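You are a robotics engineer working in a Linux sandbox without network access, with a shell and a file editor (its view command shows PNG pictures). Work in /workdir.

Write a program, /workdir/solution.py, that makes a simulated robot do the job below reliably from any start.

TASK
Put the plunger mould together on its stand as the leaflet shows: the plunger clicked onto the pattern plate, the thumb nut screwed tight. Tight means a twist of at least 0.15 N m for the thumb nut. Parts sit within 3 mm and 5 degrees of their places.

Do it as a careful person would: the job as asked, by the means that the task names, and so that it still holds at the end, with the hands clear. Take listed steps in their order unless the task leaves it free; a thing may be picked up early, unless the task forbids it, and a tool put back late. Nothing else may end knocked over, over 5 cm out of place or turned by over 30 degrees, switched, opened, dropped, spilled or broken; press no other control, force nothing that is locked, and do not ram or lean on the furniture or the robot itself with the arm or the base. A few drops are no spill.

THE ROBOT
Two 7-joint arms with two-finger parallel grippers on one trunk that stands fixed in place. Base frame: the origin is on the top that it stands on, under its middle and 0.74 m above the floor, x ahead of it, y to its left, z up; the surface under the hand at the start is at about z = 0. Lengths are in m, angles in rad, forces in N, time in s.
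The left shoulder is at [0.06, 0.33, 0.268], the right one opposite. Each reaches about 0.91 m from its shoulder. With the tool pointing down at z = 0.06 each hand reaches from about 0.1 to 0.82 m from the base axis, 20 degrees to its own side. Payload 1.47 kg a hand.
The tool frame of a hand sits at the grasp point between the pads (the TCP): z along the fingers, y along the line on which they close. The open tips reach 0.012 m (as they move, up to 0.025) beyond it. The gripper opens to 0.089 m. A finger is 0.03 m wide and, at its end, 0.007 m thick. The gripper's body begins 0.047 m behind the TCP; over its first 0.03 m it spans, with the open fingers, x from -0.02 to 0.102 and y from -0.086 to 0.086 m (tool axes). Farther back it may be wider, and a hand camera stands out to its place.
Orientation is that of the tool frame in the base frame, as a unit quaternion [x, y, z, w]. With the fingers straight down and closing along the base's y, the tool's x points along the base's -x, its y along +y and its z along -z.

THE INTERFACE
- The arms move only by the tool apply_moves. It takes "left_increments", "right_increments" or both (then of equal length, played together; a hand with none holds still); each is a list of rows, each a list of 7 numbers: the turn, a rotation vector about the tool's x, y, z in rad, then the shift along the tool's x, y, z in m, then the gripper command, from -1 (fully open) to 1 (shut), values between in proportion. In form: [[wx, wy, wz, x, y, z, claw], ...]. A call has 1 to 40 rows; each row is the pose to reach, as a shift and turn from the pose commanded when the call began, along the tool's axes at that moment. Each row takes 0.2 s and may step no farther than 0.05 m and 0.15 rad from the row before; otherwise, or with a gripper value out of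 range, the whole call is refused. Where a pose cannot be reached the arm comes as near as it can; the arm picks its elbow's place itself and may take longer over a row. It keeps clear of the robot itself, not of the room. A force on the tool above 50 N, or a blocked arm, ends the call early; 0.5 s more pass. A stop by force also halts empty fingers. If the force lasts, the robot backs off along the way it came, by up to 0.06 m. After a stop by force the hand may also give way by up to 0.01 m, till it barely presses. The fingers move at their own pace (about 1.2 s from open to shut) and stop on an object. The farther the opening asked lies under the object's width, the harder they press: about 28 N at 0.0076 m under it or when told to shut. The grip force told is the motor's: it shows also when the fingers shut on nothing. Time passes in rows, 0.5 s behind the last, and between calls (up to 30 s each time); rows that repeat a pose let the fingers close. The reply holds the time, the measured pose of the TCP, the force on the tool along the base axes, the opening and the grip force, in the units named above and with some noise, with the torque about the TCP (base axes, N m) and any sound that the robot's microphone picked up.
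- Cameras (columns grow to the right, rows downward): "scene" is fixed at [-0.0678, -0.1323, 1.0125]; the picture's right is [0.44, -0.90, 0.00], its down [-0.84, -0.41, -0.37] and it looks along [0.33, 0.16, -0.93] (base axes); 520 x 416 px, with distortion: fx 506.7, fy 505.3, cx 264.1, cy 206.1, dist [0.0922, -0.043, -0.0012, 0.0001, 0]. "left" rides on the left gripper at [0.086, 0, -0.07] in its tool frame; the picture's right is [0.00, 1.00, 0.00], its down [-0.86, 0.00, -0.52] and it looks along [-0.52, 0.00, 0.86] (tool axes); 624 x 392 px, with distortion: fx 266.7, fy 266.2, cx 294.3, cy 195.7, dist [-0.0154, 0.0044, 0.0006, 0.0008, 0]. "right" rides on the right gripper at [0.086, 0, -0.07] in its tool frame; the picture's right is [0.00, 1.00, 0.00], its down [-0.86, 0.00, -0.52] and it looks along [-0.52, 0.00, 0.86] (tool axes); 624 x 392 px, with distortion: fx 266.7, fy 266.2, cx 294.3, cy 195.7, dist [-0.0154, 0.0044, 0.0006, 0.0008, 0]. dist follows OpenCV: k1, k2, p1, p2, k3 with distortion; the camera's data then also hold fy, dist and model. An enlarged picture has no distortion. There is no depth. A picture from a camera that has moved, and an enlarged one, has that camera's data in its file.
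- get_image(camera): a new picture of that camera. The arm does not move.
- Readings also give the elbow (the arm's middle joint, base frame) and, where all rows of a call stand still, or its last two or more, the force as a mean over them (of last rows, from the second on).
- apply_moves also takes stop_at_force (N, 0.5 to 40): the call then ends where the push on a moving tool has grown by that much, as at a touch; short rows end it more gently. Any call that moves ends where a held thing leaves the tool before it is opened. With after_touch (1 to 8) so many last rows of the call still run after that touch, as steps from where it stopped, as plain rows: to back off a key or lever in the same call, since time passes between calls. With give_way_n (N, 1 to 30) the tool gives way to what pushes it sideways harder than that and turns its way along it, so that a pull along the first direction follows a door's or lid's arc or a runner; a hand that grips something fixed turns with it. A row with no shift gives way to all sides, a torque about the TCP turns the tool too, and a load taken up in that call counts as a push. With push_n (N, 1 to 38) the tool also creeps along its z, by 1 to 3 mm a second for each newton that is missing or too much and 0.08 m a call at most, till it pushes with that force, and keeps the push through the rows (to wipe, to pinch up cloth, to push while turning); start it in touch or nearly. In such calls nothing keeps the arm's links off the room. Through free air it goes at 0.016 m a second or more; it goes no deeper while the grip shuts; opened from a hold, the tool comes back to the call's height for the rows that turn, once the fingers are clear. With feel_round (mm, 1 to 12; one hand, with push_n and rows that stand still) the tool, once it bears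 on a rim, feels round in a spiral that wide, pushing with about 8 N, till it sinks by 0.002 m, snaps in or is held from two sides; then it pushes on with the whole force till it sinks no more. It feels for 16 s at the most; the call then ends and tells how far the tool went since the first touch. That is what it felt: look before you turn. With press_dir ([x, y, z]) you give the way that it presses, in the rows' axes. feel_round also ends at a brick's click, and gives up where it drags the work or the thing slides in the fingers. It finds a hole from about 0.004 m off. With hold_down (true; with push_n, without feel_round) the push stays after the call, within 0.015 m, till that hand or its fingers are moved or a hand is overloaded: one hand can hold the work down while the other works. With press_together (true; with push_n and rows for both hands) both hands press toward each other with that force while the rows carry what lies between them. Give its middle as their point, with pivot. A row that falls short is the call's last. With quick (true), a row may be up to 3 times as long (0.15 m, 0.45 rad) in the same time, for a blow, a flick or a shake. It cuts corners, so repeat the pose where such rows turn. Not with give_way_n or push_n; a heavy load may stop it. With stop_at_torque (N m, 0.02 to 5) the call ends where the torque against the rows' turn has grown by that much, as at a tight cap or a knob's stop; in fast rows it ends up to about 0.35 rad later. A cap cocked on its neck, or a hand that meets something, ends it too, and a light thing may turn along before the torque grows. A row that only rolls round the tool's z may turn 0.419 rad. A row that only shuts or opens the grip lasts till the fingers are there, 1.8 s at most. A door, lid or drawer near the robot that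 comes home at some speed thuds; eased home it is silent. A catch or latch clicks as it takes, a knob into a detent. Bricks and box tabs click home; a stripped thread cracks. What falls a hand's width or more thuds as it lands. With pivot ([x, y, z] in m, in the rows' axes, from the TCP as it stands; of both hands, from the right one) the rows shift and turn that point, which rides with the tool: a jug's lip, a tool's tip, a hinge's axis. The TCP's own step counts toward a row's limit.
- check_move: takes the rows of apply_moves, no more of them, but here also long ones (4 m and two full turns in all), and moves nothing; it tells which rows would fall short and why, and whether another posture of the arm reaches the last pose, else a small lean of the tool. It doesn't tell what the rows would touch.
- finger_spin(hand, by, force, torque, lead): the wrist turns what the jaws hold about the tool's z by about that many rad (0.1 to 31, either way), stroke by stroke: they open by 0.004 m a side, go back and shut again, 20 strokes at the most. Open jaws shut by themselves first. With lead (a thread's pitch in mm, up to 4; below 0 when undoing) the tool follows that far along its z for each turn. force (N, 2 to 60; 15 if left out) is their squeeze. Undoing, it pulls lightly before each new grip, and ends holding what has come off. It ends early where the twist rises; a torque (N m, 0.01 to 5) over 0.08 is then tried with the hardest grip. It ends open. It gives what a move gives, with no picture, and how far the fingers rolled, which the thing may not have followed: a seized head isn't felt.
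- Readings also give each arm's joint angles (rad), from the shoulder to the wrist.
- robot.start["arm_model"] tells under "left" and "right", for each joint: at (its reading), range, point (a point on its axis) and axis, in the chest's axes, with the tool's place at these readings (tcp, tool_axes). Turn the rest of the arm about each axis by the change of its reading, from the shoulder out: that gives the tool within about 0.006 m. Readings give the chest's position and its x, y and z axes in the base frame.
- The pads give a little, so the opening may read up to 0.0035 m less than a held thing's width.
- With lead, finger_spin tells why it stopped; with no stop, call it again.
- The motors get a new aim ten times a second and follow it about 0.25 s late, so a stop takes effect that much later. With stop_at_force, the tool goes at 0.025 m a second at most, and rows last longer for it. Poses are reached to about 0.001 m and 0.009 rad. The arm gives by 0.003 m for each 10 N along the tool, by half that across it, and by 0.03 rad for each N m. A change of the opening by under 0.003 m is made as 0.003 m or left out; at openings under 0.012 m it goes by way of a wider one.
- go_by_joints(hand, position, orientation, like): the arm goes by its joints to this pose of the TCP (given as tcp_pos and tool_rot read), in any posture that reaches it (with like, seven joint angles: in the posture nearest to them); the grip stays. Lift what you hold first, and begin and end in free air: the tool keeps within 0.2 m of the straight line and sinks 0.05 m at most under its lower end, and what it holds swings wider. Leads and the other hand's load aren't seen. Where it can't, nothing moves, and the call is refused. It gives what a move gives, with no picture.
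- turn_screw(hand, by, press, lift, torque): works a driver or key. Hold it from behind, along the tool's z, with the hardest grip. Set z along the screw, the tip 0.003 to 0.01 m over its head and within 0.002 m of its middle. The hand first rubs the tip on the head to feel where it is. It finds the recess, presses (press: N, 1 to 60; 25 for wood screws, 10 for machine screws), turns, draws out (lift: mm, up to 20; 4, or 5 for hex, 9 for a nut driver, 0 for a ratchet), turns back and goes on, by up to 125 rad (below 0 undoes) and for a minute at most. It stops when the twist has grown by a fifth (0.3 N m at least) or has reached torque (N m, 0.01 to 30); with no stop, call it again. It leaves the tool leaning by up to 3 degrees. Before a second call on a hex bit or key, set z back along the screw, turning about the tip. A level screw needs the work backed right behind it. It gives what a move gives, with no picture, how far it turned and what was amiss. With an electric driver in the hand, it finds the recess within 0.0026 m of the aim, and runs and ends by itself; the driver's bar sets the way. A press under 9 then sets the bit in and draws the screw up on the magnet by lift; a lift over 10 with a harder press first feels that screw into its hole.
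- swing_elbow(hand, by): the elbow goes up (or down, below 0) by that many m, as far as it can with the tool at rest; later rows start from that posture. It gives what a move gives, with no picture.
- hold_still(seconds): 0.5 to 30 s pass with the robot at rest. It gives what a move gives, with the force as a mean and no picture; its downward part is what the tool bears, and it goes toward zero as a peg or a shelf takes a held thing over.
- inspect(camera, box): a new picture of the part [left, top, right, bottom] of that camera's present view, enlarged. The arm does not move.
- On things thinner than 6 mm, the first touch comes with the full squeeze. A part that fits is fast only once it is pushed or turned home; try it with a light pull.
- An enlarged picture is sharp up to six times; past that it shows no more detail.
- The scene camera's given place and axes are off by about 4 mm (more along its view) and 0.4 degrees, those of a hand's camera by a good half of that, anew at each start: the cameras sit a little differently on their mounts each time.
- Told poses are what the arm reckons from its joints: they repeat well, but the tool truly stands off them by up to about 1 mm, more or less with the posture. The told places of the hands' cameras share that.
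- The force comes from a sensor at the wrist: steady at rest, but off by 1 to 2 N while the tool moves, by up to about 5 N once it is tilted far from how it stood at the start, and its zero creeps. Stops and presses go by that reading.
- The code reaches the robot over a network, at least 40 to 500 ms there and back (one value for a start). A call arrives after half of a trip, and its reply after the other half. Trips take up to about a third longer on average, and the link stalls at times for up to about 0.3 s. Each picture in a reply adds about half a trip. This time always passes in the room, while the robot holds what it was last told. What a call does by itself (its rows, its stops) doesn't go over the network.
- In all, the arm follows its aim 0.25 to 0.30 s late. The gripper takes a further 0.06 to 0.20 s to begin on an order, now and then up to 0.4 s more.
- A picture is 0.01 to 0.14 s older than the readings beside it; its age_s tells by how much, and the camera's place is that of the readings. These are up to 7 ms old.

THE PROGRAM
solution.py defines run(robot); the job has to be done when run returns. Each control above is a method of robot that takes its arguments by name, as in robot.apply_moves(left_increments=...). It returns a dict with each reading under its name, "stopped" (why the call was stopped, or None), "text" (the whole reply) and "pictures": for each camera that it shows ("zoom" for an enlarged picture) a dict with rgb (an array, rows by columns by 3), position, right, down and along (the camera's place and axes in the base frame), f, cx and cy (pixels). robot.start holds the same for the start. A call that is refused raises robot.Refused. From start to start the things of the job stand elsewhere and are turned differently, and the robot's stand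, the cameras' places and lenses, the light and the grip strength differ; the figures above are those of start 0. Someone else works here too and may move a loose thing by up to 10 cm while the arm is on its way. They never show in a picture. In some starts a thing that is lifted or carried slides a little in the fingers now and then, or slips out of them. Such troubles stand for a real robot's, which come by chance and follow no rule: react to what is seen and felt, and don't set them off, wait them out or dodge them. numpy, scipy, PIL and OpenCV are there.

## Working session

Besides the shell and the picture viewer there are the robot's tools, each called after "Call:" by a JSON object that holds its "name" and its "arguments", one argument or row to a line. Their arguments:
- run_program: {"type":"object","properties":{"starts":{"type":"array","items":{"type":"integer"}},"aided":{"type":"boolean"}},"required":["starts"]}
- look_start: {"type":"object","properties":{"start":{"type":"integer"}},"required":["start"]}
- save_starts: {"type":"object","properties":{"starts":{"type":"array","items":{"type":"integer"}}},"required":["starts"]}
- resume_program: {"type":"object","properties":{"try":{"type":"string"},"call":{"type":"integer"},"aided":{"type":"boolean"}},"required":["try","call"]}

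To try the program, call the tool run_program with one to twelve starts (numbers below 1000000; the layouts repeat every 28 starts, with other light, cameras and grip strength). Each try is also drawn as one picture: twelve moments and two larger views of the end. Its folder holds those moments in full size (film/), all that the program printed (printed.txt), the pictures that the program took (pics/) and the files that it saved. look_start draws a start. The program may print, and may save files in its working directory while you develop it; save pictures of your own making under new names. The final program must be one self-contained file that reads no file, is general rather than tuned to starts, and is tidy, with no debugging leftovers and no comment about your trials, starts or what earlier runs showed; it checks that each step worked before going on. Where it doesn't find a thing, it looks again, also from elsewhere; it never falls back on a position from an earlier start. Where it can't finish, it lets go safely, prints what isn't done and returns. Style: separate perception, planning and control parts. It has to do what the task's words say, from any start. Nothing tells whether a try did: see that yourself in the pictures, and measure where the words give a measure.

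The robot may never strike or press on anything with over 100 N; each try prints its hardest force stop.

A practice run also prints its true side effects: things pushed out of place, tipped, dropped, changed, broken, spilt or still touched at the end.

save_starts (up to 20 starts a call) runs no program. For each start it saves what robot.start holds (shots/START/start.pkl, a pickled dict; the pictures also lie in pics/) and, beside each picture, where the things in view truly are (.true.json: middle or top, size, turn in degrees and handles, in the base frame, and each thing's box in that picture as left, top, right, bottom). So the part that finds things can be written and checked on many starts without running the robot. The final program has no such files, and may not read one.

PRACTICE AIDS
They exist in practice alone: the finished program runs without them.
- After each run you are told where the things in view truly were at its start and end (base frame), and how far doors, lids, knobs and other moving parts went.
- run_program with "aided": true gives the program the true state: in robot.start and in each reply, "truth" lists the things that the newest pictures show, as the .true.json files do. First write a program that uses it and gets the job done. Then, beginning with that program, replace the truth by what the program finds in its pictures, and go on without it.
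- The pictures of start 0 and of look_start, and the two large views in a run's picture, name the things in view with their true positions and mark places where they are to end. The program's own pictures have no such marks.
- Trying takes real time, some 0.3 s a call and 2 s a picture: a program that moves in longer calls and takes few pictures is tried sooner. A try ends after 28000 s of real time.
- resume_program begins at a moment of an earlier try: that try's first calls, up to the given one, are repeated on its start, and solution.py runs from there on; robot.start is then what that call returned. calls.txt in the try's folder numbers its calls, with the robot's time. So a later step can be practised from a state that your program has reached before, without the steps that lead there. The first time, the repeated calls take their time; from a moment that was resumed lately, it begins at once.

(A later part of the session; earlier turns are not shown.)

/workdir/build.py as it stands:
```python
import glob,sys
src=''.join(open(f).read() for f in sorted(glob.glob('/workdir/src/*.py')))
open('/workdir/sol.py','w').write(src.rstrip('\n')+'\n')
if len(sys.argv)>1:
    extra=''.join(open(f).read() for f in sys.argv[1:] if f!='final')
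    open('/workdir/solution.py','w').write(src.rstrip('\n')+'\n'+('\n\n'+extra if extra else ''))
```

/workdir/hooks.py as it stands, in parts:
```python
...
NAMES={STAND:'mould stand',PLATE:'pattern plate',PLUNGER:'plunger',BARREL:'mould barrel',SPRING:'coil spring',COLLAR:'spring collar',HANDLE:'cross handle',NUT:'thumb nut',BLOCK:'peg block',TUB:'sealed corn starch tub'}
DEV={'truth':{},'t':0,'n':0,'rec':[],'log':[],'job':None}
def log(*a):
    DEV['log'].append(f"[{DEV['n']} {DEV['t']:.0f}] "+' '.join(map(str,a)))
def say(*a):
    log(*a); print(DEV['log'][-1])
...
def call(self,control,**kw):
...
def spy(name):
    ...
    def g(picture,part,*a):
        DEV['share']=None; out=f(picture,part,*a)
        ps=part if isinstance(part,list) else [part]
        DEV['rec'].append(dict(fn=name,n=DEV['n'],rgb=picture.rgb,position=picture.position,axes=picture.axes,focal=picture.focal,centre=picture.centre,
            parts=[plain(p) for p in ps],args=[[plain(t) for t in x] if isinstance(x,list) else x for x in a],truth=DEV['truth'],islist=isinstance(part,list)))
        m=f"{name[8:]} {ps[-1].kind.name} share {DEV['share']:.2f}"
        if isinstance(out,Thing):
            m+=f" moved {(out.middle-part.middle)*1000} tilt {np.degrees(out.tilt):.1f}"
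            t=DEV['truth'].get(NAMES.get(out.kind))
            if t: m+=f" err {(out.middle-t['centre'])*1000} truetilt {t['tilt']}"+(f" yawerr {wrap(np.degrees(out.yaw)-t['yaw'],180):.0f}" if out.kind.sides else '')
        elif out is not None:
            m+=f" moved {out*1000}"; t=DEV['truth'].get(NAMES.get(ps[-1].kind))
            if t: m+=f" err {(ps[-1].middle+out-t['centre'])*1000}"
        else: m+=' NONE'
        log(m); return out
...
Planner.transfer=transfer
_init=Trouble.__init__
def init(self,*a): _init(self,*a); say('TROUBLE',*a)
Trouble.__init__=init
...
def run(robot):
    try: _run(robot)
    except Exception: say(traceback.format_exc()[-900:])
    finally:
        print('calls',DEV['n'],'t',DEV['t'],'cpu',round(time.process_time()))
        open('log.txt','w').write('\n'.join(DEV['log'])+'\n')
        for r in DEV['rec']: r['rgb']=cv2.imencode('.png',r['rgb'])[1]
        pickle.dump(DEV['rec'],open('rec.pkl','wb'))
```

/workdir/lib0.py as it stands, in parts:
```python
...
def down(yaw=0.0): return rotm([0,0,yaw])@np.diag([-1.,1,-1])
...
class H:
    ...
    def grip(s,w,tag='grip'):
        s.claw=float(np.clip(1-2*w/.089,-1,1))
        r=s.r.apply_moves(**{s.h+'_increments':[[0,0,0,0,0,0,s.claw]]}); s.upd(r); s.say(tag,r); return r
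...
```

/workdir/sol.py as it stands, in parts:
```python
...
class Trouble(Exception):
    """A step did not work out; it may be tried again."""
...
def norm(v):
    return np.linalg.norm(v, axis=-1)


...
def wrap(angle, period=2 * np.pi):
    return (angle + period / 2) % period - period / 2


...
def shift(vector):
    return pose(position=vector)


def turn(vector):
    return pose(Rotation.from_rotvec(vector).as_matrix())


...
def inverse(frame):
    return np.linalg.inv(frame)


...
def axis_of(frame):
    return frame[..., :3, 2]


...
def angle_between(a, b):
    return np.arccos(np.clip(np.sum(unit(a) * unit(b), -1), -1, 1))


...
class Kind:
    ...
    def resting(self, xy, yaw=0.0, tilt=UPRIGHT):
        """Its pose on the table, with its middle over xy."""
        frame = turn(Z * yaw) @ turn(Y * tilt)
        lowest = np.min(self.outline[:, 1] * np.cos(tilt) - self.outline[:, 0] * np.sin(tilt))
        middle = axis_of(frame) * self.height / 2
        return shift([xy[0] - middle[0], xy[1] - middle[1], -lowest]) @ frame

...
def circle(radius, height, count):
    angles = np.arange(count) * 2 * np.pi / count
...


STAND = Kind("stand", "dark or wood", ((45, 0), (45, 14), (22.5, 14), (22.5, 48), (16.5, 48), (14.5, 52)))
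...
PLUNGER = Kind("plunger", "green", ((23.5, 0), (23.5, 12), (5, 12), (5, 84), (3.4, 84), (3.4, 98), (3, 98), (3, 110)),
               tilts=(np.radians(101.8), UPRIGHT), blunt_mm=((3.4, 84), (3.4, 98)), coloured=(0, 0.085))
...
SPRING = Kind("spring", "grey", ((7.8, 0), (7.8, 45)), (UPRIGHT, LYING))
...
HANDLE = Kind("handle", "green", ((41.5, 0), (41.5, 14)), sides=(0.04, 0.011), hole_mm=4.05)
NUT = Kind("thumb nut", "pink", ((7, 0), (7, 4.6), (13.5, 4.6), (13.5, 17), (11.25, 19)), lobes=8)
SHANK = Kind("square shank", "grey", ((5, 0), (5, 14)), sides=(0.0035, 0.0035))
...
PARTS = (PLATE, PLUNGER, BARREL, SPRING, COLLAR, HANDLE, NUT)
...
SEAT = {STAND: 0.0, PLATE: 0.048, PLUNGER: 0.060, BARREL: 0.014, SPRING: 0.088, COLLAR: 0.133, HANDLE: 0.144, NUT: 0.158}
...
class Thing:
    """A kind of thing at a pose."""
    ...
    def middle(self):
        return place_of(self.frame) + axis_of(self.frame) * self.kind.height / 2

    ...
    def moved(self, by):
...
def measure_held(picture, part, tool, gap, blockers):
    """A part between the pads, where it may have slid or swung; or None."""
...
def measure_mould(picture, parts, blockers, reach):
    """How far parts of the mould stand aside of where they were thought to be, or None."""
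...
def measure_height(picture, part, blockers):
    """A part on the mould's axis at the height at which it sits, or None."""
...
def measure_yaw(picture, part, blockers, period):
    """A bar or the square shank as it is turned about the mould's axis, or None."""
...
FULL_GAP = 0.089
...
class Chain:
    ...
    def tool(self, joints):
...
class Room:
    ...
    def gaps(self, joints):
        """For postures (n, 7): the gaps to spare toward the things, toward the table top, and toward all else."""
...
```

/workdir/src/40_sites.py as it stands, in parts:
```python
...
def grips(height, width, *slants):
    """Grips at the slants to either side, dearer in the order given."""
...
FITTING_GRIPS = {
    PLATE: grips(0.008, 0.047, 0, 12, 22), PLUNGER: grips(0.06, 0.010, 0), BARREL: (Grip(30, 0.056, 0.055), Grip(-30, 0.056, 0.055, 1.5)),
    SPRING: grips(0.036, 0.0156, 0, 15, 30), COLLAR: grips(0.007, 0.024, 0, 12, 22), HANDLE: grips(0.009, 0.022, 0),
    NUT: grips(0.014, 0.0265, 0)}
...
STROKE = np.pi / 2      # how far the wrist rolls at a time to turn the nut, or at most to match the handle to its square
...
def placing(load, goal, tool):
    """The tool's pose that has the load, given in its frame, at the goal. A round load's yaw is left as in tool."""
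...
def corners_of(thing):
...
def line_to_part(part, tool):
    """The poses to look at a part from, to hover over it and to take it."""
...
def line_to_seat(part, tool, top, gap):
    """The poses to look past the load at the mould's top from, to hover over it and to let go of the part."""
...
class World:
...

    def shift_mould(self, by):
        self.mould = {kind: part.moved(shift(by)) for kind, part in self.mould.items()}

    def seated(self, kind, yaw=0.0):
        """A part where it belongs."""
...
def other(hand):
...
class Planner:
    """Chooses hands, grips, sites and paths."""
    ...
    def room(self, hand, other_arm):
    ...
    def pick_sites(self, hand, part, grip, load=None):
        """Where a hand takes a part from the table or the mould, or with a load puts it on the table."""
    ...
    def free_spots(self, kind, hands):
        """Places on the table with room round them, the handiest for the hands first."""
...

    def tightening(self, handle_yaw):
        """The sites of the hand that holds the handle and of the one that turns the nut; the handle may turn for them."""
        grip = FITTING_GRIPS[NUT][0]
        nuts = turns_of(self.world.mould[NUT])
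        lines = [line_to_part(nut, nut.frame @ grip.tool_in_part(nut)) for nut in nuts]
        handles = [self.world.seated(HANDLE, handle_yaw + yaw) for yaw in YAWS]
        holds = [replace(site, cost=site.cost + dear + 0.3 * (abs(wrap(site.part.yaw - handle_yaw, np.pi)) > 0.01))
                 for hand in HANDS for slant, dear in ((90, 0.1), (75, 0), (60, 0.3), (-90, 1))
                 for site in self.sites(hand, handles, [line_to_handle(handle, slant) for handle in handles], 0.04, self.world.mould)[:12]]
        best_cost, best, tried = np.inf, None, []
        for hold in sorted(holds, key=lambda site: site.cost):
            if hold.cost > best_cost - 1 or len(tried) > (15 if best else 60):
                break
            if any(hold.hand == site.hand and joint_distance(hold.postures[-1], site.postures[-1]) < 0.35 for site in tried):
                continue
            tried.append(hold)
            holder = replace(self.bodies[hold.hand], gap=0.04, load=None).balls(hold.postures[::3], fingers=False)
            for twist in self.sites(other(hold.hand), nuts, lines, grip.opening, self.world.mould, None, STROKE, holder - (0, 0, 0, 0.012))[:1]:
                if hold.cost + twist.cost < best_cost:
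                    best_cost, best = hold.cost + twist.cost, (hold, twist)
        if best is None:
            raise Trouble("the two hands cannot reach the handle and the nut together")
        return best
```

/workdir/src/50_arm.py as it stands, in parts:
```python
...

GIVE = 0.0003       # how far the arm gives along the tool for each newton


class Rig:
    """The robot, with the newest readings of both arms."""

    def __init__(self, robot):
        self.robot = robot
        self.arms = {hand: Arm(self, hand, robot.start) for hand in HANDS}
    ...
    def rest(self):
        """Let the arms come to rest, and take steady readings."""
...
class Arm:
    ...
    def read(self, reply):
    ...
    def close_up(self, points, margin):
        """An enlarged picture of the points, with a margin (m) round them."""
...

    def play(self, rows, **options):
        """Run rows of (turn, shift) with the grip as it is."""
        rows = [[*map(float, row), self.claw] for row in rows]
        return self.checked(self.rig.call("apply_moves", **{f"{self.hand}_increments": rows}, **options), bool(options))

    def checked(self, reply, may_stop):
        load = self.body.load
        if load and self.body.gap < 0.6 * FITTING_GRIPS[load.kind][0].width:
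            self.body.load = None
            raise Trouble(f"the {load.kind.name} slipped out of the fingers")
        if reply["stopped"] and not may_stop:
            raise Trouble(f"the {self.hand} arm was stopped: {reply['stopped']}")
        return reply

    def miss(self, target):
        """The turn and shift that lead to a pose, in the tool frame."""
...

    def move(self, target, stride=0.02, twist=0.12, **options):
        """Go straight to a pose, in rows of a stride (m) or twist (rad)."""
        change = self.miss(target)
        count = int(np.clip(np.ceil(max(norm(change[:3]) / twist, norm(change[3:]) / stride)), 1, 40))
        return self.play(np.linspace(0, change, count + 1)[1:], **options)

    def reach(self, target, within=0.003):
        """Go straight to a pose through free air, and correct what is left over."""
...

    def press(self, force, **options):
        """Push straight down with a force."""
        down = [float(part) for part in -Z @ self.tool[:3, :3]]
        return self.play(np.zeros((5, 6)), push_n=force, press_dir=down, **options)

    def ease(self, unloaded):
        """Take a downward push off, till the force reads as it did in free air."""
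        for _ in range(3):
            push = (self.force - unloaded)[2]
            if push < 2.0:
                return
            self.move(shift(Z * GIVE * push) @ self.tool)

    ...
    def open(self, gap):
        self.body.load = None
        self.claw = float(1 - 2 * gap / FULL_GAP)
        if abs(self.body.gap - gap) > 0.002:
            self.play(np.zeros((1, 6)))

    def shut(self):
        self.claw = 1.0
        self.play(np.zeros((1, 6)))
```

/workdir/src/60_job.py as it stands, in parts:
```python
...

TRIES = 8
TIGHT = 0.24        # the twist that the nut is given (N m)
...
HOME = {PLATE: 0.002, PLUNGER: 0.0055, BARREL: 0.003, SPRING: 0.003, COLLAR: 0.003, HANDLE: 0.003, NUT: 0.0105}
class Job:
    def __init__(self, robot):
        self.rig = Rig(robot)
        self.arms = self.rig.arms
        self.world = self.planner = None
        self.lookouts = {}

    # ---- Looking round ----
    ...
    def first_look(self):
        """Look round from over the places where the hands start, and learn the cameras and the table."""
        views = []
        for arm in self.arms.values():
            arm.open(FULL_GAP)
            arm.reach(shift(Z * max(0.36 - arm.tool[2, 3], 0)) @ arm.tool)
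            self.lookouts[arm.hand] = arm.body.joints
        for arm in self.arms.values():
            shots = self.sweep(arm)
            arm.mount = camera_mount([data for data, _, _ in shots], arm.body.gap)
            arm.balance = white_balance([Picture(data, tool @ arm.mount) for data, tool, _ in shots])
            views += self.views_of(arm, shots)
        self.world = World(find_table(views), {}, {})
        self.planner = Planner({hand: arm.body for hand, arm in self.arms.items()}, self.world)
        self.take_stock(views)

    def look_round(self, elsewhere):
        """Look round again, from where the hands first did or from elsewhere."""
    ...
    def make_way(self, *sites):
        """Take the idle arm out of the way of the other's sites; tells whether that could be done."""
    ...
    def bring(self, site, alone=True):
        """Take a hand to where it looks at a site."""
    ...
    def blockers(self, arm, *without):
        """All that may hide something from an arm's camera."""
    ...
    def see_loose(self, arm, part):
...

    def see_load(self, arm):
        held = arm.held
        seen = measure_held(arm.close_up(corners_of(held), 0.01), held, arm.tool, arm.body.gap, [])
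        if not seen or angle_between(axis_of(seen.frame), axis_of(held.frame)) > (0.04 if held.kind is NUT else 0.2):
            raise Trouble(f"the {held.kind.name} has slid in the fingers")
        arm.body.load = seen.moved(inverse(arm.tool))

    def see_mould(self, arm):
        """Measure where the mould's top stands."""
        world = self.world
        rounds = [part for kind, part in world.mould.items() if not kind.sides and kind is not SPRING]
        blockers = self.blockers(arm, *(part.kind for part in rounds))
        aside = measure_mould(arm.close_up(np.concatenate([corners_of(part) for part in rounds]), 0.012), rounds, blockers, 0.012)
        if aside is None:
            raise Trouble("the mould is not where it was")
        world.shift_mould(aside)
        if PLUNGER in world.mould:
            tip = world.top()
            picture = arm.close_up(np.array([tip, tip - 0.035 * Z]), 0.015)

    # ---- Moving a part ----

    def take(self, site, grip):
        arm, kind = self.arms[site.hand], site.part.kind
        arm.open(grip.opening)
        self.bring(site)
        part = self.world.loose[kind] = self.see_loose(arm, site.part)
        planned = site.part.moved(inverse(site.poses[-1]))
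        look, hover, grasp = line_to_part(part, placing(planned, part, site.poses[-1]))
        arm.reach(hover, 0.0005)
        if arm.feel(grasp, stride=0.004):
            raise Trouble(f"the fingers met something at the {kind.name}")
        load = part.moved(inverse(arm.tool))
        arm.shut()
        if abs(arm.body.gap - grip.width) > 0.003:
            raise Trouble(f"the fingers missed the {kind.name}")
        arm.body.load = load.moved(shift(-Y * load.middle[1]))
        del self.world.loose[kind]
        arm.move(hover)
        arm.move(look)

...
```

View /workdir/v/a.png

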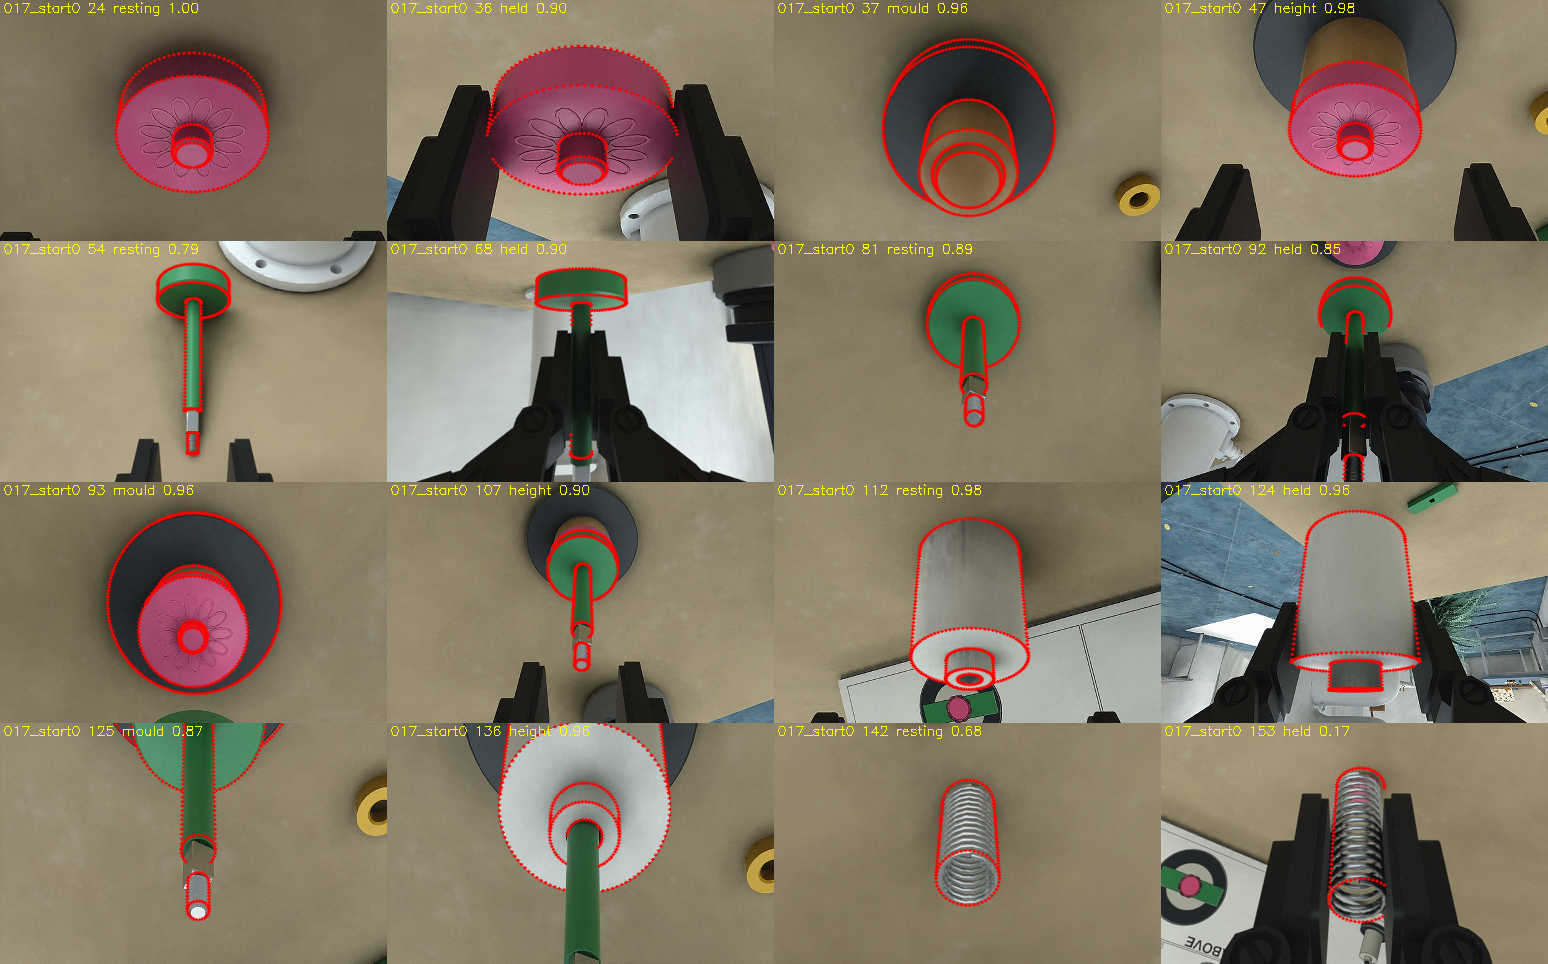

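```bash
cd /workdir && python - <<'EOF'
s=open('src/50_arm.py').read()
a=s.index('    def play(self'); b=s.index('    def checked(')
s=s[:a]+'''    def play(self, rows, **options):
        """Run rows of (turn, shift, claw); without a claw the grip stays as it is."""
        rows = [[*map(float, row), self.claw][:7] for row in rows]
        self.claw = rows[-1][6]
        return self.checked(self.rig.call("apply_moves", **{f"{self.hand}_increments": rows}, **options), bool(options))

'''+s[b:]
a=s.index('    def move(self'); b=s.index('    def press(')
s=s[:a]+'''    def rows_to(self, target, stride=0.02, twist=0.14):
        """Rows that lead straight to a pose, each by a stride (m) or twist (rad) at most."""
        change = self.miss(target)
        count = int(np.clip(np.ceil(max(norm(change[:3]) / twist, norm(change[3:]) / stride)), 1, 40))
        return np.linspace(0, change, count + 1)[1:]

    def confirm(self, target):
        left = self.miss(target)
        if norm(left[3:]) > 0.005 or norm(left[:3]) > 0.05:
            raise Trouble(f"the {self.hand} arm falls short of a pose")

    def move(self, target):
        """Go straight to a pose through free air."""
        self.play(self.rows_to(target))
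        self.confirm(target)

    def rise(self, height):
        self.move(shift(Z * height) @ self.tool)

    def feel(self, target, force=3.0, stride=0.003):
        """Go slowly toward a pose until something is touched; tells whether it was."""
        touched = bool(self.play(self.rows_to(target, stride), stop_at_force=force)["stopped"])
        if not touched:
            self.confirm(target)
        return touched

    def roll(self, angle, twist=0.14, sink=0.0, **options):
        """Roll about the tool's axis, and sink along it; tells whether that was stopped."""
        return bool(self.play(self.rows_to(self.tool @ turn(Z * angle) @ shift(Z * sink), twist=twist), **options)["stopped"])

    def regrip(self, target, gap):
        """Open, go to a pose and shut again."""
        rows = np.vstack([np.zeros(6), self.rows_to(target)])
        self.play([(*row, claw_for(gap)) for row in rows] + [(*rows[-1], SHUT)])
        self.confirm(target)

'''+s[b:]
s=s.replace("self.move(shift(Z * GIVE * push) @ self.tool)","self.play(self.rows_to(shift(Z * GIVE * push) @ self.tool))")
s=s.replace("self.claw = float(1 - 2 * gap / FULL_GAP)","self.claw = claw_for(gap)").replace("self.claw = 1.0\n","self.claw = SHUT\n")
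s=s.replace('''for each newton

''','''for each newton
SHUT = 1.0


def claw_for(gap):
    return float(max(1 - 2 * gap / FULL_GAP, -1))

''')
open('src/50_arm.py','w').write(s)

s=open('src/40_sites.py').read()
s=s.replace('''    def shift_mould(self, by):
        self.mould = {kind: part.moved(shift(by)) for kind, part in self.mould.items()}
''','''    def shift_mould(self, by, but=None):
        self.mould = {kind: part if kind is but else part.moved(shift(by)) for kind, part in self.mould.items()}

    def off_centre(self):
        """How far the parts stand aside of the stand's axis."""
        return (self.top() - self.mould[STAND].top) * (1, 1, 0)
''')
s=s.replace('''    def tightening(self''','''    def aside(self, hand, grip):
        """A site at which a hand can put its load down."""
        load = self.bodies[hand].load
        lean = angle_between(axis_of(self.bodies[hand].chain.tool(self.bodies[hand].joints) @ load.frame), Z)
        for tilt in sorted(load.kind.tilts, key=lambda rest: abs(rest - lean)):
            for spot in self.free_spots(load.kind, [hand]):
                for site in self.pick_sites(hand, Thing(load.kind, load.kind.resting(spot, 0, tilt)), grip, load)[:1]:
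                    return site
        raise Trouble(f"there is no room to put the {load.kind.name} down")

    def is_clear(self, hand):
        """Whether a hand is clear of the table and its things."""
        things, top, _ = self.room(hand, np.zeros((0, 4))).gaps(self.bodies[hand].joints[None])
        return things[0] > 0.008 and top[0] > 0.02

    def tightening(self''')
open('src/40_sites.py','w').write(s)

s=open('src/60_job.py').read()
s=s.replace("arm.reach(shift(Z * max(0.36 - arm.tool[2, 3], 0)) @ arm.tool)","arm.rise(max(0.36 - arm.tool[2, 3], 0))")
s=s.replace("        self.lookouts = {}\n","        self.lookouts, self.grips = {}, {}\n")
a=s.index('    def see_load(')
s=s[:a]+'''    def see_load(self, arm):
        """Measure how the load sits in the fingers; tells whether that is still about as it was taken."""
        held = arm.held
        seen = measure_held(arm.close_up(corners_of(held), 0.01), held, arm.tool, arm.body.gap, [])
        if held.kind is SPRING:
            return True
        if seen:
            arm.body.load = seen.moved(inverse(arm.tool))
        return seen and angle_between(axis_of(seen.frame), axis_of(held.frame)) < (0.05 if held.kind is NUT else 0.2)

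    def see_mould(self, arm):
        """Measure where the stand is, and how far the parts stand aside on it."""
        world = self.world
        picture = arm.close_up(np.concatenate([corners_of(part) for part in world.mould.values()]), 0.012)
        rounds = [kind for kind in world.mould if not kind.sides and kind is not SPRING]

        def aside(kinds, reach):
            return measure_mould(picture, [world.mould[kind] for kind in kinds], self.blockers(arm, *kinds), reach)

        whole = aside(rounds, 0.012)
        if whole is None:
            raise Trouble("the mould is not where it was")
        world.shift_mould(whole)
        if rounds[1:]:
            stand, parts = aside(rounds[:1], 0.002), aside(rounds[1:], 0.002)
            if stand is not None and parts is not None:
                world.shift_mould(stand)
                world.shift_mould(parts - stand, but=STAND)

    def see_top(self, arm):
        """Measure more finely where the plunger's tip is, or the nut on it. Gives the picture."""
        world = self.world
        part = world.mould.get(NUT) or world.mould[PLUNGER]
        picture = arm.close_up(np.array([world.top(), world.top() - 0.03 * Z]), 0.016)
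        aside = measure_mould(picture, [part], self.blockers(arm, part.kind), 0.002)
        if aside is not None:
            world.shift_mould(aside, but=STAND)
        return picture

    def see_square(self, arm, picture, yaw):
        """A yaw of the handle that matches the square under the plunger's tip, up to a stroke on from the given one."""
        shank = Thing(SHANK, self.world.seated(HANDLE, yaw - STROKE / 2).frame)
        return (measure_yaw(picture, shank, self.blockers(arm), np.pi / 2) or shank).yaw

    def see_handle(self, arm, yaw):
        """Measure how the handle is turned; of its two yaws, that nearer to the given one is noted."""
        handle = self.world.seated(HANDLE, yaw)
        picture = arm.close_up(circle(HANDLE.radius, 0, 12) + handle.top, 0.008)
        seen = measure_yaw(picture, handle, self.blockers(arm, HANDLE), np.pi)
        if not seen:
            raise Trouble("the handle is not to be seen on the mould")
        self.world.mould[HANDLE] = self.world.seated(HANDLE, seen.yaw)

    def see_seated(self, arm, kind):
        """Measure at what height a part sits on the mould."""
        part = self.world.mould[kind]
        seen = measure_height(arm.close_up(corners_of(part), 0.02), part, self.blockers(arm, kind))

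    # ---- Moving a part ----

    def take(self, site, grip):
        arm, kind = self.arms[site.hand], site.part.kind
        arm.open(grip.opening)
        self.bring(site)
        part = self.world.loose[kind] = self.see_loose(arm, site.part)
        planned = site.part.moved(inverse(site.poses[-1]))
        look, hover, grasp = line_to_part(part, placing(planned, part, site.poses[-1]))
        arm.move(hover)
        if arm.feel(grasp, stride=0.004):
            raise Trouble(f"the fingers met something at the {kind.name}")
        arm.shut()
        if abs(arm.body.gap - grip.width) > 0.003:
            raise Trouble(f"the fingers missed the {kind.name}")
        load = part.moved(inverse(arm.tool))
        arm.body.load, self.grips[arm.hand] = load.moved(shift(-Y * load.middle[1])), grip
        del self.world.loose[kind]
        arm.move(hover)
        arm.move(look)

    def put_down(self, site):
        arm = self.arms[site.hand]
        self.bring(site)
        self.see_load(arm)
        look, hover, bottom = line_to_part(site.part, placing(arm.body.load, site.part, site.poses[-1]))
        arm.move(hover)
        unloaded = arm.force
        if not arm.feel(shift(Z * 0.005) @ bottom):
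            arm.feel(shift(Z * -0.004) @ bottom, 2.0, 0.001)
        arm.ease(unloaded)
        arm.open(self.grips[arm.hand].opening)
        self.world.loose[site.part.kind] = site.part
        arm.move(hover)
        arm.move(look)

    def put_on(self, site):
        arm, kind, world = self.arms[site.hand], site.part.kind, self.world
        opening, yaw = self.grips[arm.hand].opening, site.part.yaw
        self.bring(site)
        if not self.see_load(arm):
            raise Trouble(f"the {kind.name} has slid in the fingers")
        self.see_mould(arm)
        if PLUNGER in world.mould:
            picture = self.see_top(arm)
            yaw = self.see_square(arm, picture, yaw) if kind is HANDLE else yaw
        goal = world.seated(kind, yaw)
        _, hover, bottom = line_to_seat(goal, placing(arm.body.load, goal, site.poses[-1]), world.top(), opening)
        arm.move(hover)
        arm.move(shift(Z * (world.top()[2] + 0.004 - SEAT[kind])) @ bottom)
        unloaded = arm.force
        self.lower(arm, bottom, unloaded)
        if kind is PLUNGER:
            arm.press(25)
            arm.ease(unloaded)
            arm.move(shift(Z * 0.002 - world.off_centre()) @ bottom)
            arm.feel(shift(Z * -0.002 - world.off_centre()) @ bottom, 2.0, 0.001)
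            world.shift_mould(-world.off_centre(), but=STAND)
        if kind is NUT:
            arm.press(6)
            arm.roll(STROKE, push_n=6)
        arm.ease(unloaded)
        left = arm.held
        arm.open(opening)
        world.mould[kind] = world.seated(kind, left.yaw)
        arm.rise(hover[2, 3] - arm.tool[2, 3] + 0.01 * (kind is NUT))
        self.rig.rest()
        self.see_seated(arm, kind)

    def lower(self, arm, bottom, unloaded):
        """Lower the load onto the mould until it is home, feeling round wherever it hangs."""
        kind = arm.body.load.kind
        to_go = lambda: arm.held.frame[2, 3] - SEAT[kind]
        for _ in range(5):
            arm.feel(shift(Z * -0.002) @ bottom, 3.0, 0.002)
            if to_go() < HOME[kind]:
                return
            if kind is HANDLE and to_go() < 0.0155:
                arm.press(5)
                arm.roll(STROKE, 0.1, push_n=5)
            else:
                arm.press(8, feel_round=4)
            arm.ease(unloaded)
            bottom = shift(-Z * to_go()) @ arm.tool
        raise Trouble(f"the {kind.name} does not go on")

    def fit(self, kind):
        """Put a part on the mould, by way of the table if need be."""
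        for _ in range(4):
            if kind not in self.world.loose or not self.world.mould:
                raise Trouble(f"the {kind.name if self.world.mould else STAND.name} is not in sight")
            transfer = self.planner.transfer(self.world.loose[kind])
            self.make_way(transfer.pick, transfer.drop)
            self.take(transfer.pick, transfer.grip)
            if transfer.final:
                return self.put_on(transfer.drop)
            self.put_down(transfer.drop)
        raise Trouble(f"the {kind.name} cannot be brought into reach")

    # ---- Screwing the nut tight ----

    def take_nut(self, arm, site):
        """From over the nut, come down and shut on it. Gives the tool's pose there."""
        self.rig.rest()
        self.see_top(arm)
        grasp = shift((self.world.top() - site.part.top) * (1, 1, 0) + 0.001 * Z) @ site.poses[-1]
        arm.move(shift(Z * 0.03) @ grasp)
        if arm.feel(grasp, stride=0.004):
            raise Trouble("the fingers met something at the nut")
        return grasp

    def swing_handle(self, arm, site, yaw):
        """Turn the nut, which takes the plunger and handle along, until the handle has a yaw."""
        opening = FITTING_GRIPS[NUT][0].opening
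        for _ in range(5):
            self.see_mould(arm)
            self.see_handle(arm, yaw)
            to_go = self.world.mould[HANDLE].yaw - yaw
            if abs(wrap(to_go)) < 0.12:
                return
            grasp, strokes = self.take_nut(arm, site), int(np.ceil(to_go % np.pi / STROKE))
            for _ in range(strokes):
                arm.regrip(grasp, opening)
                arm.roll(to_go % np.pi / strokes)
            arm.open(opening)
            arm.rise(0.03)
            arm.move(site.poses[0])
            self.rig.rest()
        raise Trouble("the handle does not turn to where it can be held")

    def hold_handle(self, arm, site):
        arm.open(0.04)
        self.bring(site, alone=False)
        self.see_mould(arm)
        _, near, grasp = self.world.mould[HANDLE].frame @ inverse(site.part.frame) @ site.poses
        arm.move(near)
        if arm.feel(grasp, stride=0.004):
            raise Trouble("the fingers met something at the handle")
        arm.shut()
        if abs(arm.body.gap - 2 * HANDLE.sides[1]) > 0.003:
            raise Trouble("the fingers missed the handle")
        return near

    def screw(self, arm, grasp):
        """Turn the nut stroke by stroke until it takes the twist."""
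        for _ in range(45):
            arm.regrip(grasp, 0.036)
            slack = arm.torque[2]
            if arm.roll(STROKE, 0.1, sink=0.001, stop_at_torque=0.08):
                while abs(arm.miss(grasp)[2]) < STROKE + 0.1:
                    self.rig.rest()
                    log("twist", arm.torque[2] - slack, arm.miss(grasp)[2], self.arms[other(arm.hand)].torque, self.arms[other(arm.hand)].force)
                    if arm.torque[2] - slack > TIGHT:
                        return
                    arm.play([(0, 0, 0.03, 0, 0, 0)])
        raise Trouble("the nut does not get tight")

    def tighten(self):
        hold, twist = self.planner.tightening(self.world.mould[HANDLE].yaw)
        holder, turner = self.arms[hold.hand], self.arms[twist.hand]
        opening = FITTING_GRIPS[NUT][0].opening
        turner.open(opening)
        self.bring(twist)
        self.swing_handle(turner, twist, hold.part.yaw)
        near = self.hold_handle(holder, hold)
        self.screw(turner, self.take_nut(turner, twist))
        turner.open(opening)
        turner.rise(0.03)
        turner.move(twist.poses[0])
        holder.open(0.04)
        holder.move(near)
        holder.move(hold.poses[0])
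        self.see_mould(turner)
        self.see_seated(turner, NUT)

    # ---- When a step goes wrong ----

    def withdraw(self):
        """Let go of what is not a load, and lift the hands clear, the higher one first."""
        for arm in sorted(self.arms.values(), key=lambda arm: -arm.tool[2, 3]):
            if arm.claw == SHUT and not arm.body.load:
                arm.open(arm.body.gap + 0.016)
            for _ in range(8):
                if not self.planner.is_clear(arm.hand):
                    arm.rise(0.03)

    def free_hands(self):
        self.withdraw()
        for hand, arm in self.arms.items():
            if arm.body.load:
                self.put_down(self.planner.aside(hand, self.grips[hand]))

    def persist(self, step, *arguments):
        """Try a step until it works, freeing the hands and looking round anew after each failure."""
        for attempt in range(TRIES):
            try:
                if attempt:
                    self.free_hands()
                    self.look_round(elsewhere=attempt % 2 == 0)
                return step(*arguments)
            except Trouble as trouble:
                if attempt == TRIES - 1:
                    raise
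                print(f"Trying again: {trouble}.")


def run(robot):
    job = Job(robot)
    job.first_look()
    for kind in PARTS:
        job.persist(job.fit, kind)
    job.persist(job.tighten)
'''
s=s.replace("TRIES = 8","TRIES = 3")
open('src/60_job.py','w').write(s)
s=open('hooks.py').read()
s=s.replace("def init(self,*a): _init(self,*a); say('TROUBLE',*a)","def init(self,*a): _init(self,*a); log('TROUBLE',*a)")
s=s.replace("say(traceback.format_exc()[-900:])","say(traceback.format_exc()[-500:])")
s=s.replace("_init=Trouble","""_tight=Planner.tightening
def tightening(self,y):
    h,t=_tight(self,y); log('PLAN hold',h.hand,f'{np.degrees(angle_between(axis_of(h.poses[-1]),-Z)):.0f} {h.cost:.1f} {t.cost:.1f} yaw {np.degrees(y):.0f} to {np.degrees(h.part.yaw):.0f}'); return h,t
Planner.tightening=tightening
_init=Trouble""")
s=s.replace("""            t=DEV['truth'].get(NAMES.get(out.kind))
            if t: m+=""","""            t=DEV['truth'].get(NAMES.get(out.kind))
            if out.kind is SHANK and 'plunger' in DEV['truth']: m+=f" yawerr {wrap(np.degrees(out.yaw)-DEV['truth']['plunger']['yaw'],90):.0f}"
            if t: m+=""")
open('hooks.py','w').write(s)
EOF
python build.py hooks.py && python -c "import solution"
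```

```text
(no output)
```

Call:
{"name": "run_program", "arguments": {
  "starts": [0,2,4,6,8,10,11,14],
  "aided": true
}}

```text
start 0: the program ran to its end; ended at 224 s after 130 calls; force stops 0; side effects: none; picture: runs/018_start0/film.png
truly, at the start (base frame, m): mould stand middle [0.204, -0.061, 0.026], turned -71.0 degrees; pattern plate middle [0.133, 0.096, 0.01], turned 44.0 degrees; mould barrel middle [0.435, 0.006, 0.037], turned -175.0 degrees; coil spring middle [0.371, -0.149, 0.023], turned -141.0 degrees; spring collar middle [0.251, -0.164, 0.005], turned 29.0 degrees; cross handle middle [0.221, -0.277, 0.007], turned -170.0 degrees; plunger middle [0.146, 0.2, 0.014], turned -114.0 degrees; thumb nut middle [0.37, 0.041, 0.01], turned 131.0 degrees; peg block middle [0.33, -0.21, 0.014], turned -90.0 degrees; leaflet middle [0.606, 0.039, 0.133], turned -93.0 degrees
truly, at the end (base frame, m): mould stand middle [0.204, -0.061, 0.026], turned -71.0 degrees; pattern plate middle [0.204, -0.061, 0.058], turned 29.0 degrees; mould barrel middle [0.435, 0.006, 0.037], turned -175.0 degrees; coil spring middle [0.371, -0.149, 0.023], turned -141.0 degrees; spring collar middle [0.251, -0.164, 0.005], turned 29.0 degrees; cross handle middle [0.221, -0.277, 0.007], turned -170.0 degrees; plunger middle [0.36, 0.065, 0.014], turned 91.0 degrees; thumb nut middle [0.37, 0.041, 0.01], turned 131.0 degrees; peg block middle [0.33, -0.21, 0.014], turned -90.0 degrees; leaflet middle [0.606, 0.039, 0.133], turned -93.0 degrees
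Trying again: the plunger slipped out of the fingers.
Trying again: no hand can take the plunger.
[130 224]     return step(*arguments)
  File "solution.py", line 1795, in fit
    transfer = self.planner.transfer(self.world.loose[kind])
  File "solution.py", line 1967, in transfer
    t=_transfer(self,part); log('PLAN',part.kind.name,t.pick.hand,t.grip.slant,f'{t.pick.cost:.1f} {t.drop.cost:.1f}','final' if t.final else t.drop.part.middle*1000); return t
  File "solution.py", line 1328, in transfer
    raise Trouble(f"no hand can take the {kind.name}")
<run_path>.Trouble: no hand can take the plunger

calls 130 t 223.8 cpu 24

start 2: the program ran to its end; ended at 208 s after 93 calls; force stops 0; side effects: none; picture: runs/018_start2/film.png
truly, at the start (base frame, m): mould stand middle [0.219, 0.075, 0.026], turned 52.0 degrees; pattern plate middle [0.162, 0.304, 0.01], turned -93.0 degrees; mould barrel middle [0.15, 0.207, 0.037], turned -61.0 degrees; coil spring middle [0.194, -0.106, 0.023], turned 95.0 degrees; spring collar middle [0.23, -0.149, 0.005], turned -8.0 degrees; cross handle middle [0.252, -0.263, 0.007], turned -102.0 degrees; plunger middle [0.285, 0.259, 0.014], turned -157.0 degrees; thumb nut middle [0.352, -0.033, 0.01], turned -2.0 degrees; leaflet middle [0.551, -0.066, 0.133], turned -71.0 degrees; peg block middle [0.28, -0.06, 0.014], turned -90.0 degrees
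truly, at the end (base frame, m): mould stand middle [0.219, 0.075, 0.026], turned 52.0 degrees; pattern plate middle [0.162, 0.304, 0.01], turned -93.0 degrees; mould barrel middle [0.15, 0.207, 0.037], turned -61.0 degrees; coil spring middle [0.194, -0.106, 0.023], turned 95.0 degrees; plunger middle [0.285, 0.259, 0.014], turned -157.0 degrees; peg block middle [0.28, -0.06, 0.014], turned -90.0 degrees
Trying again: the right arm falls short of a pose.
Trying again: the right arm falls short of a pose.
[93 208] persist
    return step(*arguments)
  File "solution.py", line 1797, in fit
    self.take(transfer.pick, transfer.grip)
    ~~~~~~~~~^^^^^^^^^^^^^^^^^^^^^^^^^^^^^^
  File "solution.py", line 1713, in take
    arm.move(hover)
    ~~~~~~~~^^^^^^^
  File "solution.py", line 1485, in move
    self.confirm(target)
    ~~~~~~~~~~~~^^^^^^^^
  File "solution.py", line 1480, in confirm
    raise Trouble(f"the {self.hand} arm falls short of a pose")
<run_path>.Trouble: the right arm falls short of a pose

calls 93 t 207.6 cpu 78

start 4: the program ran to its end; ended at 287 s after 188 calls; force stops 0; side effects: none; picture: runs/018_start4/film.png
truly, at the start (base frame, m): mould stand middle [0.27, -0.169, 0.026], turned 11.0 degrees; pattern plate middle [0.125, 0.003, 0.01], turned -36.0 degrees; mould barrel middle [0.421, -0.259, 0.037], turned -119.0 degrees; coil spring middle [0.232, -0.301, 0.023], turned -38.0 degrees; spring collar middle [0.282, -0.083, 0.005], turned 47.0 degrees; cross handle middle [0.184, -0.322, 0.007], turned -101.0 degrees; plunger middle [0.437, -0.028, 0.014], turned 19.0 degrees; thumb nut middle [0.4, -0.336, 0.01], turned 105.0 degrees; peg block middle [0.33, -0.31, 0.014], turned -90.0 degrees; leaflet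 middle [0.618, -0.211, 0.133], turned -86.0 degrees; sealed corn starch tub middle [0.65, -0.65, 0.064], turned -90.0 degrees
truly, at the end (base frame, m): mould stand middle [0.27, -0.169, 0.026], turned 11.0 degrees; mould barrel middle [0.271, -0.168, 0.051], turned -179.0 degrees; coil spring middle [0.232, -0.301, 0.023], turned -38.0 degrees; cross handle middle [0.184, -0.322, 0.007], turned -101.0 degrees; thumb nut middle [0.4, -0.336, 0.01], turned 105.0 degrees; peg block middle [0.33, -0.31, 0.014], turned -90.0 degrees; leaflet middle [0.618, -0.211, 0.133], turned -86.0 degrees
Trying again: the spring is not where it was.
Trying again: the spring is not where it was.
[188 287]  persist
    return step(*arguments)
  File "solution.py", line 1797, in fit
    self.take(transfer.pick, transfer.grip)
    ~~~~~~~~~^^^^^^^^^^^^^^^^^^^^^^^^^^^^^^
  File "solution.py", line 1710, in take
    part = self.world.loose[kind] = self.see_loose(arm, site.part)
                                    ~~~~~~~~~~~~~~^^^^^^^^^^^^^^^^
  File "solution.py", line 1643, in see_loose
    raise Trouble(f"the {part.kind.name} is not where it was")
<run_path>.Trouble: the spring is not where it was

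calls 188 t 286.7 cpu 30

start 6: the program ran to its end; ended at 389 s after 250 calls; force stops 0; side effects: none; picture: runs/018_start6/film.png
truly, at the start (base frame, m): mould stand middle [0.394, 0.277, 0.026], turned 135.0 degrees; pattern plate middle [0.262, 0.194, 0.01], turned -164.0 degrees; mould barrel middle [0.55, 0.399, 0.037], turned 16.0 degrees; coil spring middle [0.18, 0.046, 0.023], turned -44.0 degrees; spring collar middle [0.231, 0.271, 0.005], turned -77.0 degrees; cross handle middle [0.113, 0.108, 0.007], turned -158.0 degrees; plunger middle [0.403, 0.448, 0.014], turned 81.0 degrees; thumb nut middle [0.218, 0.362, 0.01], turned 11.0 degrees; leaflet middle [0.534, 0.007, 0.133], turned -149.0 degrees; peg block middle [0.226, 0.113, 0.014], turned -135.0 degrees
truly, at the end (base frame, m): mould stand middle [0.394, 0.277, 0.026], turned 135.0 degrees; mould barrel middle [0.395, 0.278, 0.051], turned -88.0 degrees; coil spring middle [0.395, 0.279, 0.111], turned -103.0 degrees; spring collar middle [0.395, 0.278, 0.138], turned -137.0 degrees; cross handle middle [0.395, 0.278, 0.151], turned -89.0 degrees; plunger middle [0.395, 0.278, 0.115], turned 178.0 degrees; thumb nut middle [0.395, 0.278, 0.173], turned -79.0 degrees; sealed corn starch tub middle [0.212, -0.353, 0.064], turned -135.0 degrees
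Trying again: the right arm falls short of a pose.
[225 350] REFUSED go_by_joints the robot refused a call: it found no way there; nothing moved
Trying again: the robot refused a call: it found no way there; nothing moved.
[250 389] Traceback (most recent call last):
  File "solution.py", line 1978, in run
    try: _run(robot)
         ~~~~^^^^^^^
  File "solution.py", line 1914, in run
    job.persist(job.fit, kind)
    ~~~~~~~~~~~^^^^^^^^^^^^^^^
  File "solution.py", line 1903, in persist
    return step(*arguments)
  File "solution.py", line 1794, in fit
    raise Trouble(f"the {kind.name if self.world.mould else STAND.name} is not in sight")
<run_path>.Trouble: the thumb nut is not in sight

calls 250 t 388.8 cpu 36

start 8: the program ran to its end; ended at 839 s after 552 calls; force stops 0; side effects: none; picture: runs/018_start8/film.png
truly, at the start (base frame, m): mould stand middle [0.427, 0.199, 0.026], turned -89.0 degrees; pattern plate middle [0.377, 0.309, 0.01], turned 80.0 degrees; mould barrel middle [0.256, 0.203, 0.037], turned 37.0 degrees; coil spring middle [0.294, 0.262, 0.023], turned 43.0 degrees; spring collar middle [0.134, 0.228, 0.005], turned 23.0 degrees; cross handle middle [0.259, 0.36, 0.007], turned -21.0 degrees; plunger middle [0.461, 0.431, 0.014], turned 41.0 degrees; thumb nut middle [0.167, 0.326, 0.01], turned -61.0 degrees; leaflet middle [0.53, 0.008, 0.133], turned -136.0 degrees; peg block middle [0.226, 0.113, 0.014], turned -135.0 degrees
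truly, at the end (base frame, m): mould stand middle [0.427, 0.198, 0.026], turned -89.0 degrees; mould barrel middle [0.426, 0.198, 0.051], turned -131.0 degrees; coil spring middle [0.426, 0.197, 0.111], turned 14.0 degrees; spring collar middle [0.425, 0.198, 0.138], turned -171.0 degrees; cross handle middle [0.426, 0.199, 0.151], turned 85.0 degrees; plunger middle [0.426, 0.198, 0.115], turned -11.0 degrees; thumb nut middle [0.426, 0.198, 0.167], turned 147.0 degrees; leaflet middle [0.53, 0.008, 0.133], turned -136.0 degrees; peg block middle [0.226, 0.113, 0.014], turned -135.0 degrees
Trying again: the plunger slipped out of the fingers.
calls 552 t 836.7 cpu 49

start 10: the program ran to its end; ended at 886 s after 538 calls; force stops 0; side effects: none; picture: runs/018_start10/film.png
truly, at the start (base frame, m): mould stand middle [0.188, 0.13, 0.026], turned 7.0 degrees; pattern plate middle [0.151, 0.267, 0.01], turned -70.0 degrees; mould barrel middle [0.414, 0.142, 0.037], turned 120.0 degrees; coil spring middle [0.212, -0.025, 0.023], turned -85.0 degrees; spring collar middle [0.127, -0.093, 0.005], turned -90.0 degrees; cross handle middle [0.422, -0.101, 0.007], turned 173.0 degrees; plunger middle [0.327, 0.298, 0.014], turned -94.0 degrees; thumb nut middle [0.213, 0.027, 0.01], turned 122.0 degrees; leaflet middle [0.583, 0.097, 0.133], turned -90.0 degrees; peg block middle [0.33, -0.06, 0.014], turned -90.0 degrees
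truly, at the end (base frame, m): mould stand middle [0.187, 0.13, 0.026], turned 7.0 degrees; mould barrel middle [0.186, 0.131, 0.051], turned -43.0 degrees; coil spring middle [0.186, 0.131, 0.111], turned -87.0 degrees; spring collar middle [0.186, 0.131, 0.138], turned -91.0 degrees; cross handle middle [0.187, 0.132, 0.151], turned -46.0 degrees; plunger middle [0.187, 0.131, 0.115], turned -143.0 degrees; thumb nut middle [0.187, 0.132, 0.167], turned -118.0 degrees; peg block middle [0.33, -0.06, 0.014], turned -90.0 degrees; leaflet middle [0.583, 0.097, 0.133], turned -90.0 degrees
calls 538 t 883.7 cpu 43

start 11: the program ran to its end; ended at 1019 s after 488 calls; force stops 0; side effects: none; picture: runs/018_start11/film.png
truly, at the start (base frame, m): mould stand middle [0.193, -0.152, 0.026], turned 57.0 degrees; pattern plate middle [0.143, 0.245, 0.01], turned -49.0 degrees; mould barrel middle [0.409, 0.157, 0.037], turned 118.0 degrees; coil spring middle [0.373, -0.159, 0.023], turned -91.0 degrees; spring collar middle [0.288, 0.159, 0.005], turned -150.0 degrees; cross handle middle [0.402, 0.011, 0.007], turned 145.0 degrees; plunger middle [0.16, 0.018, 0.014], turned 105.0 degrees; thumb nut middle [0.347, -0.211, 0.01], turned 152.0 degrees; peg block middle [0.33, -0.11, 0.014], turned -90.0 degrees; leaflet middle [0.633, 0.037, 0.133], turned -87.0 degrees; sealed corn starch tub middle [0.65, -0.45, 0.064], turned -90.0 degrees
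truly, at the end (base frame, m): mould stand middle [0.193, -0.152, 0.026], turned 57.0 degrees; pattern plate middle [0.191, -0.152, 0.058], turned -41.0 degrees; mould barrel middle [0.192, -0.152, 0.051], turned -168.0 degrees; coil spring middle [0.191, -0.153, 0.111], turned -48.0 degrees; spring collar middle [0.191, -0.152, 0.138], turned 144.0 degrees; cross handle middle [0.191, -0.152, 0.151], turned 13.0 degrees; plunger middle [0.191, -0.152, 0.115], turned -174.0 degrees; thumb nut middle [0.191, -0.152, 0.167], turned -78.0 degrees; peg block middle [0.33, -0.11, 0.014], turned -90.0 degrees; leaflet middle [0.633, 0.037, 0.133], turned -87.0 degrees
calls 488 t 1015.6 cpu 49

start 14: the program ran to its end; ended at 375 s after 220 calls; force stops 0; side effects: none; picture: runs/018_start14/film.png
truly, at the start (base frame, m): mould stand middle [0.197, -0.134, 0.026], turned -24.0 degrees; pattern plate middle [0.383, -0.02, 0.01], turned 132.0 degrees; mould barrel middle [0.203, 0.139, 0.037], turned 17.0 degrees; coil spring middle [0.405, -0.307, 0.023], turned 28.0 degrees; spring collar middle [0.301, -0.227, 0.005], turned -36.0 degrees; cross handle middle [0.197, -0.361, 0.007], turned 83.0 degrees; plunger middle [0.408, -0.186, 0.014], turned -123.0 degrees; peg block middle [0.33, -0.31, 0.014], turned -90.0 degrees; leaflet middle [0.615, -0.133, 0.133], turned -90.0 degrees; sealed corn starch tub middle [0.65, -0.65, 0.064], turned -90.0 degrees
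truly, at the end (base frame, m): mould stand middle [0.197, -0.134, 0.026], turned -24.0 degrees; mould barrel middle [0.198, -0.134, 0.051], turned 78.0 degrees; coil spring middle [0.198, -0.133, 0.111], turned -92.0 degrees; spring collar middle [0.198, -0.134, 0.138], turned 9.0 degrees; cross handle middle [0.197, -0.361, 0.007], turned 83.0 degrees; plunger middle [0.198, -0.134, 0.115], turned -37.0 degrees; thumb nut middle [0.2, -0.449, 0.01], turned -157.0 degrees; leaflet middle [0.615, -0.133, 0.133], turned -90.0 degrees; peg block middle [0.33, -0.31, 0.014], turned -90.0 degrees
[163 275] REFUSED go_by_joints the robot refused a call: it found no way there; nothing moved
Trying again: the robot refused a call: it found no way there; nothing moved.
[191 324] REFUSED go_by_joints the robot refused a call: it found no way there; nothing moved
Trying again: the robot refused a call: it found no way there; nothing moved.
[220 374] REFUSED go_by_joints the robot refused a call: it found no way there; nothing moved
[220 374]                       orientation=Rotation.from_matrix(tool[:3, :3]).as_quat().tolist()), False)
                               ^^^^^^^^^^^^^^^^^^^^^^^^^^^^^^^^^^^^^^^^^^^^^^^^^^^^^^^^^^^^^^^^^^
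  File "solution.py", line 1929, in call
    try: r=_call(self,control,**kw)
           ~~~~~^^^^^^^^^^^^^^^^^^^
  File "solution.py", line 1394, in call
    raise Trouble(f"the robot refused a call: {refusal}") from None
<run_path>.Trouble: the robot refused a call: it found no way there; nothing moved

calls 220 t 374.5 cpu 35
```

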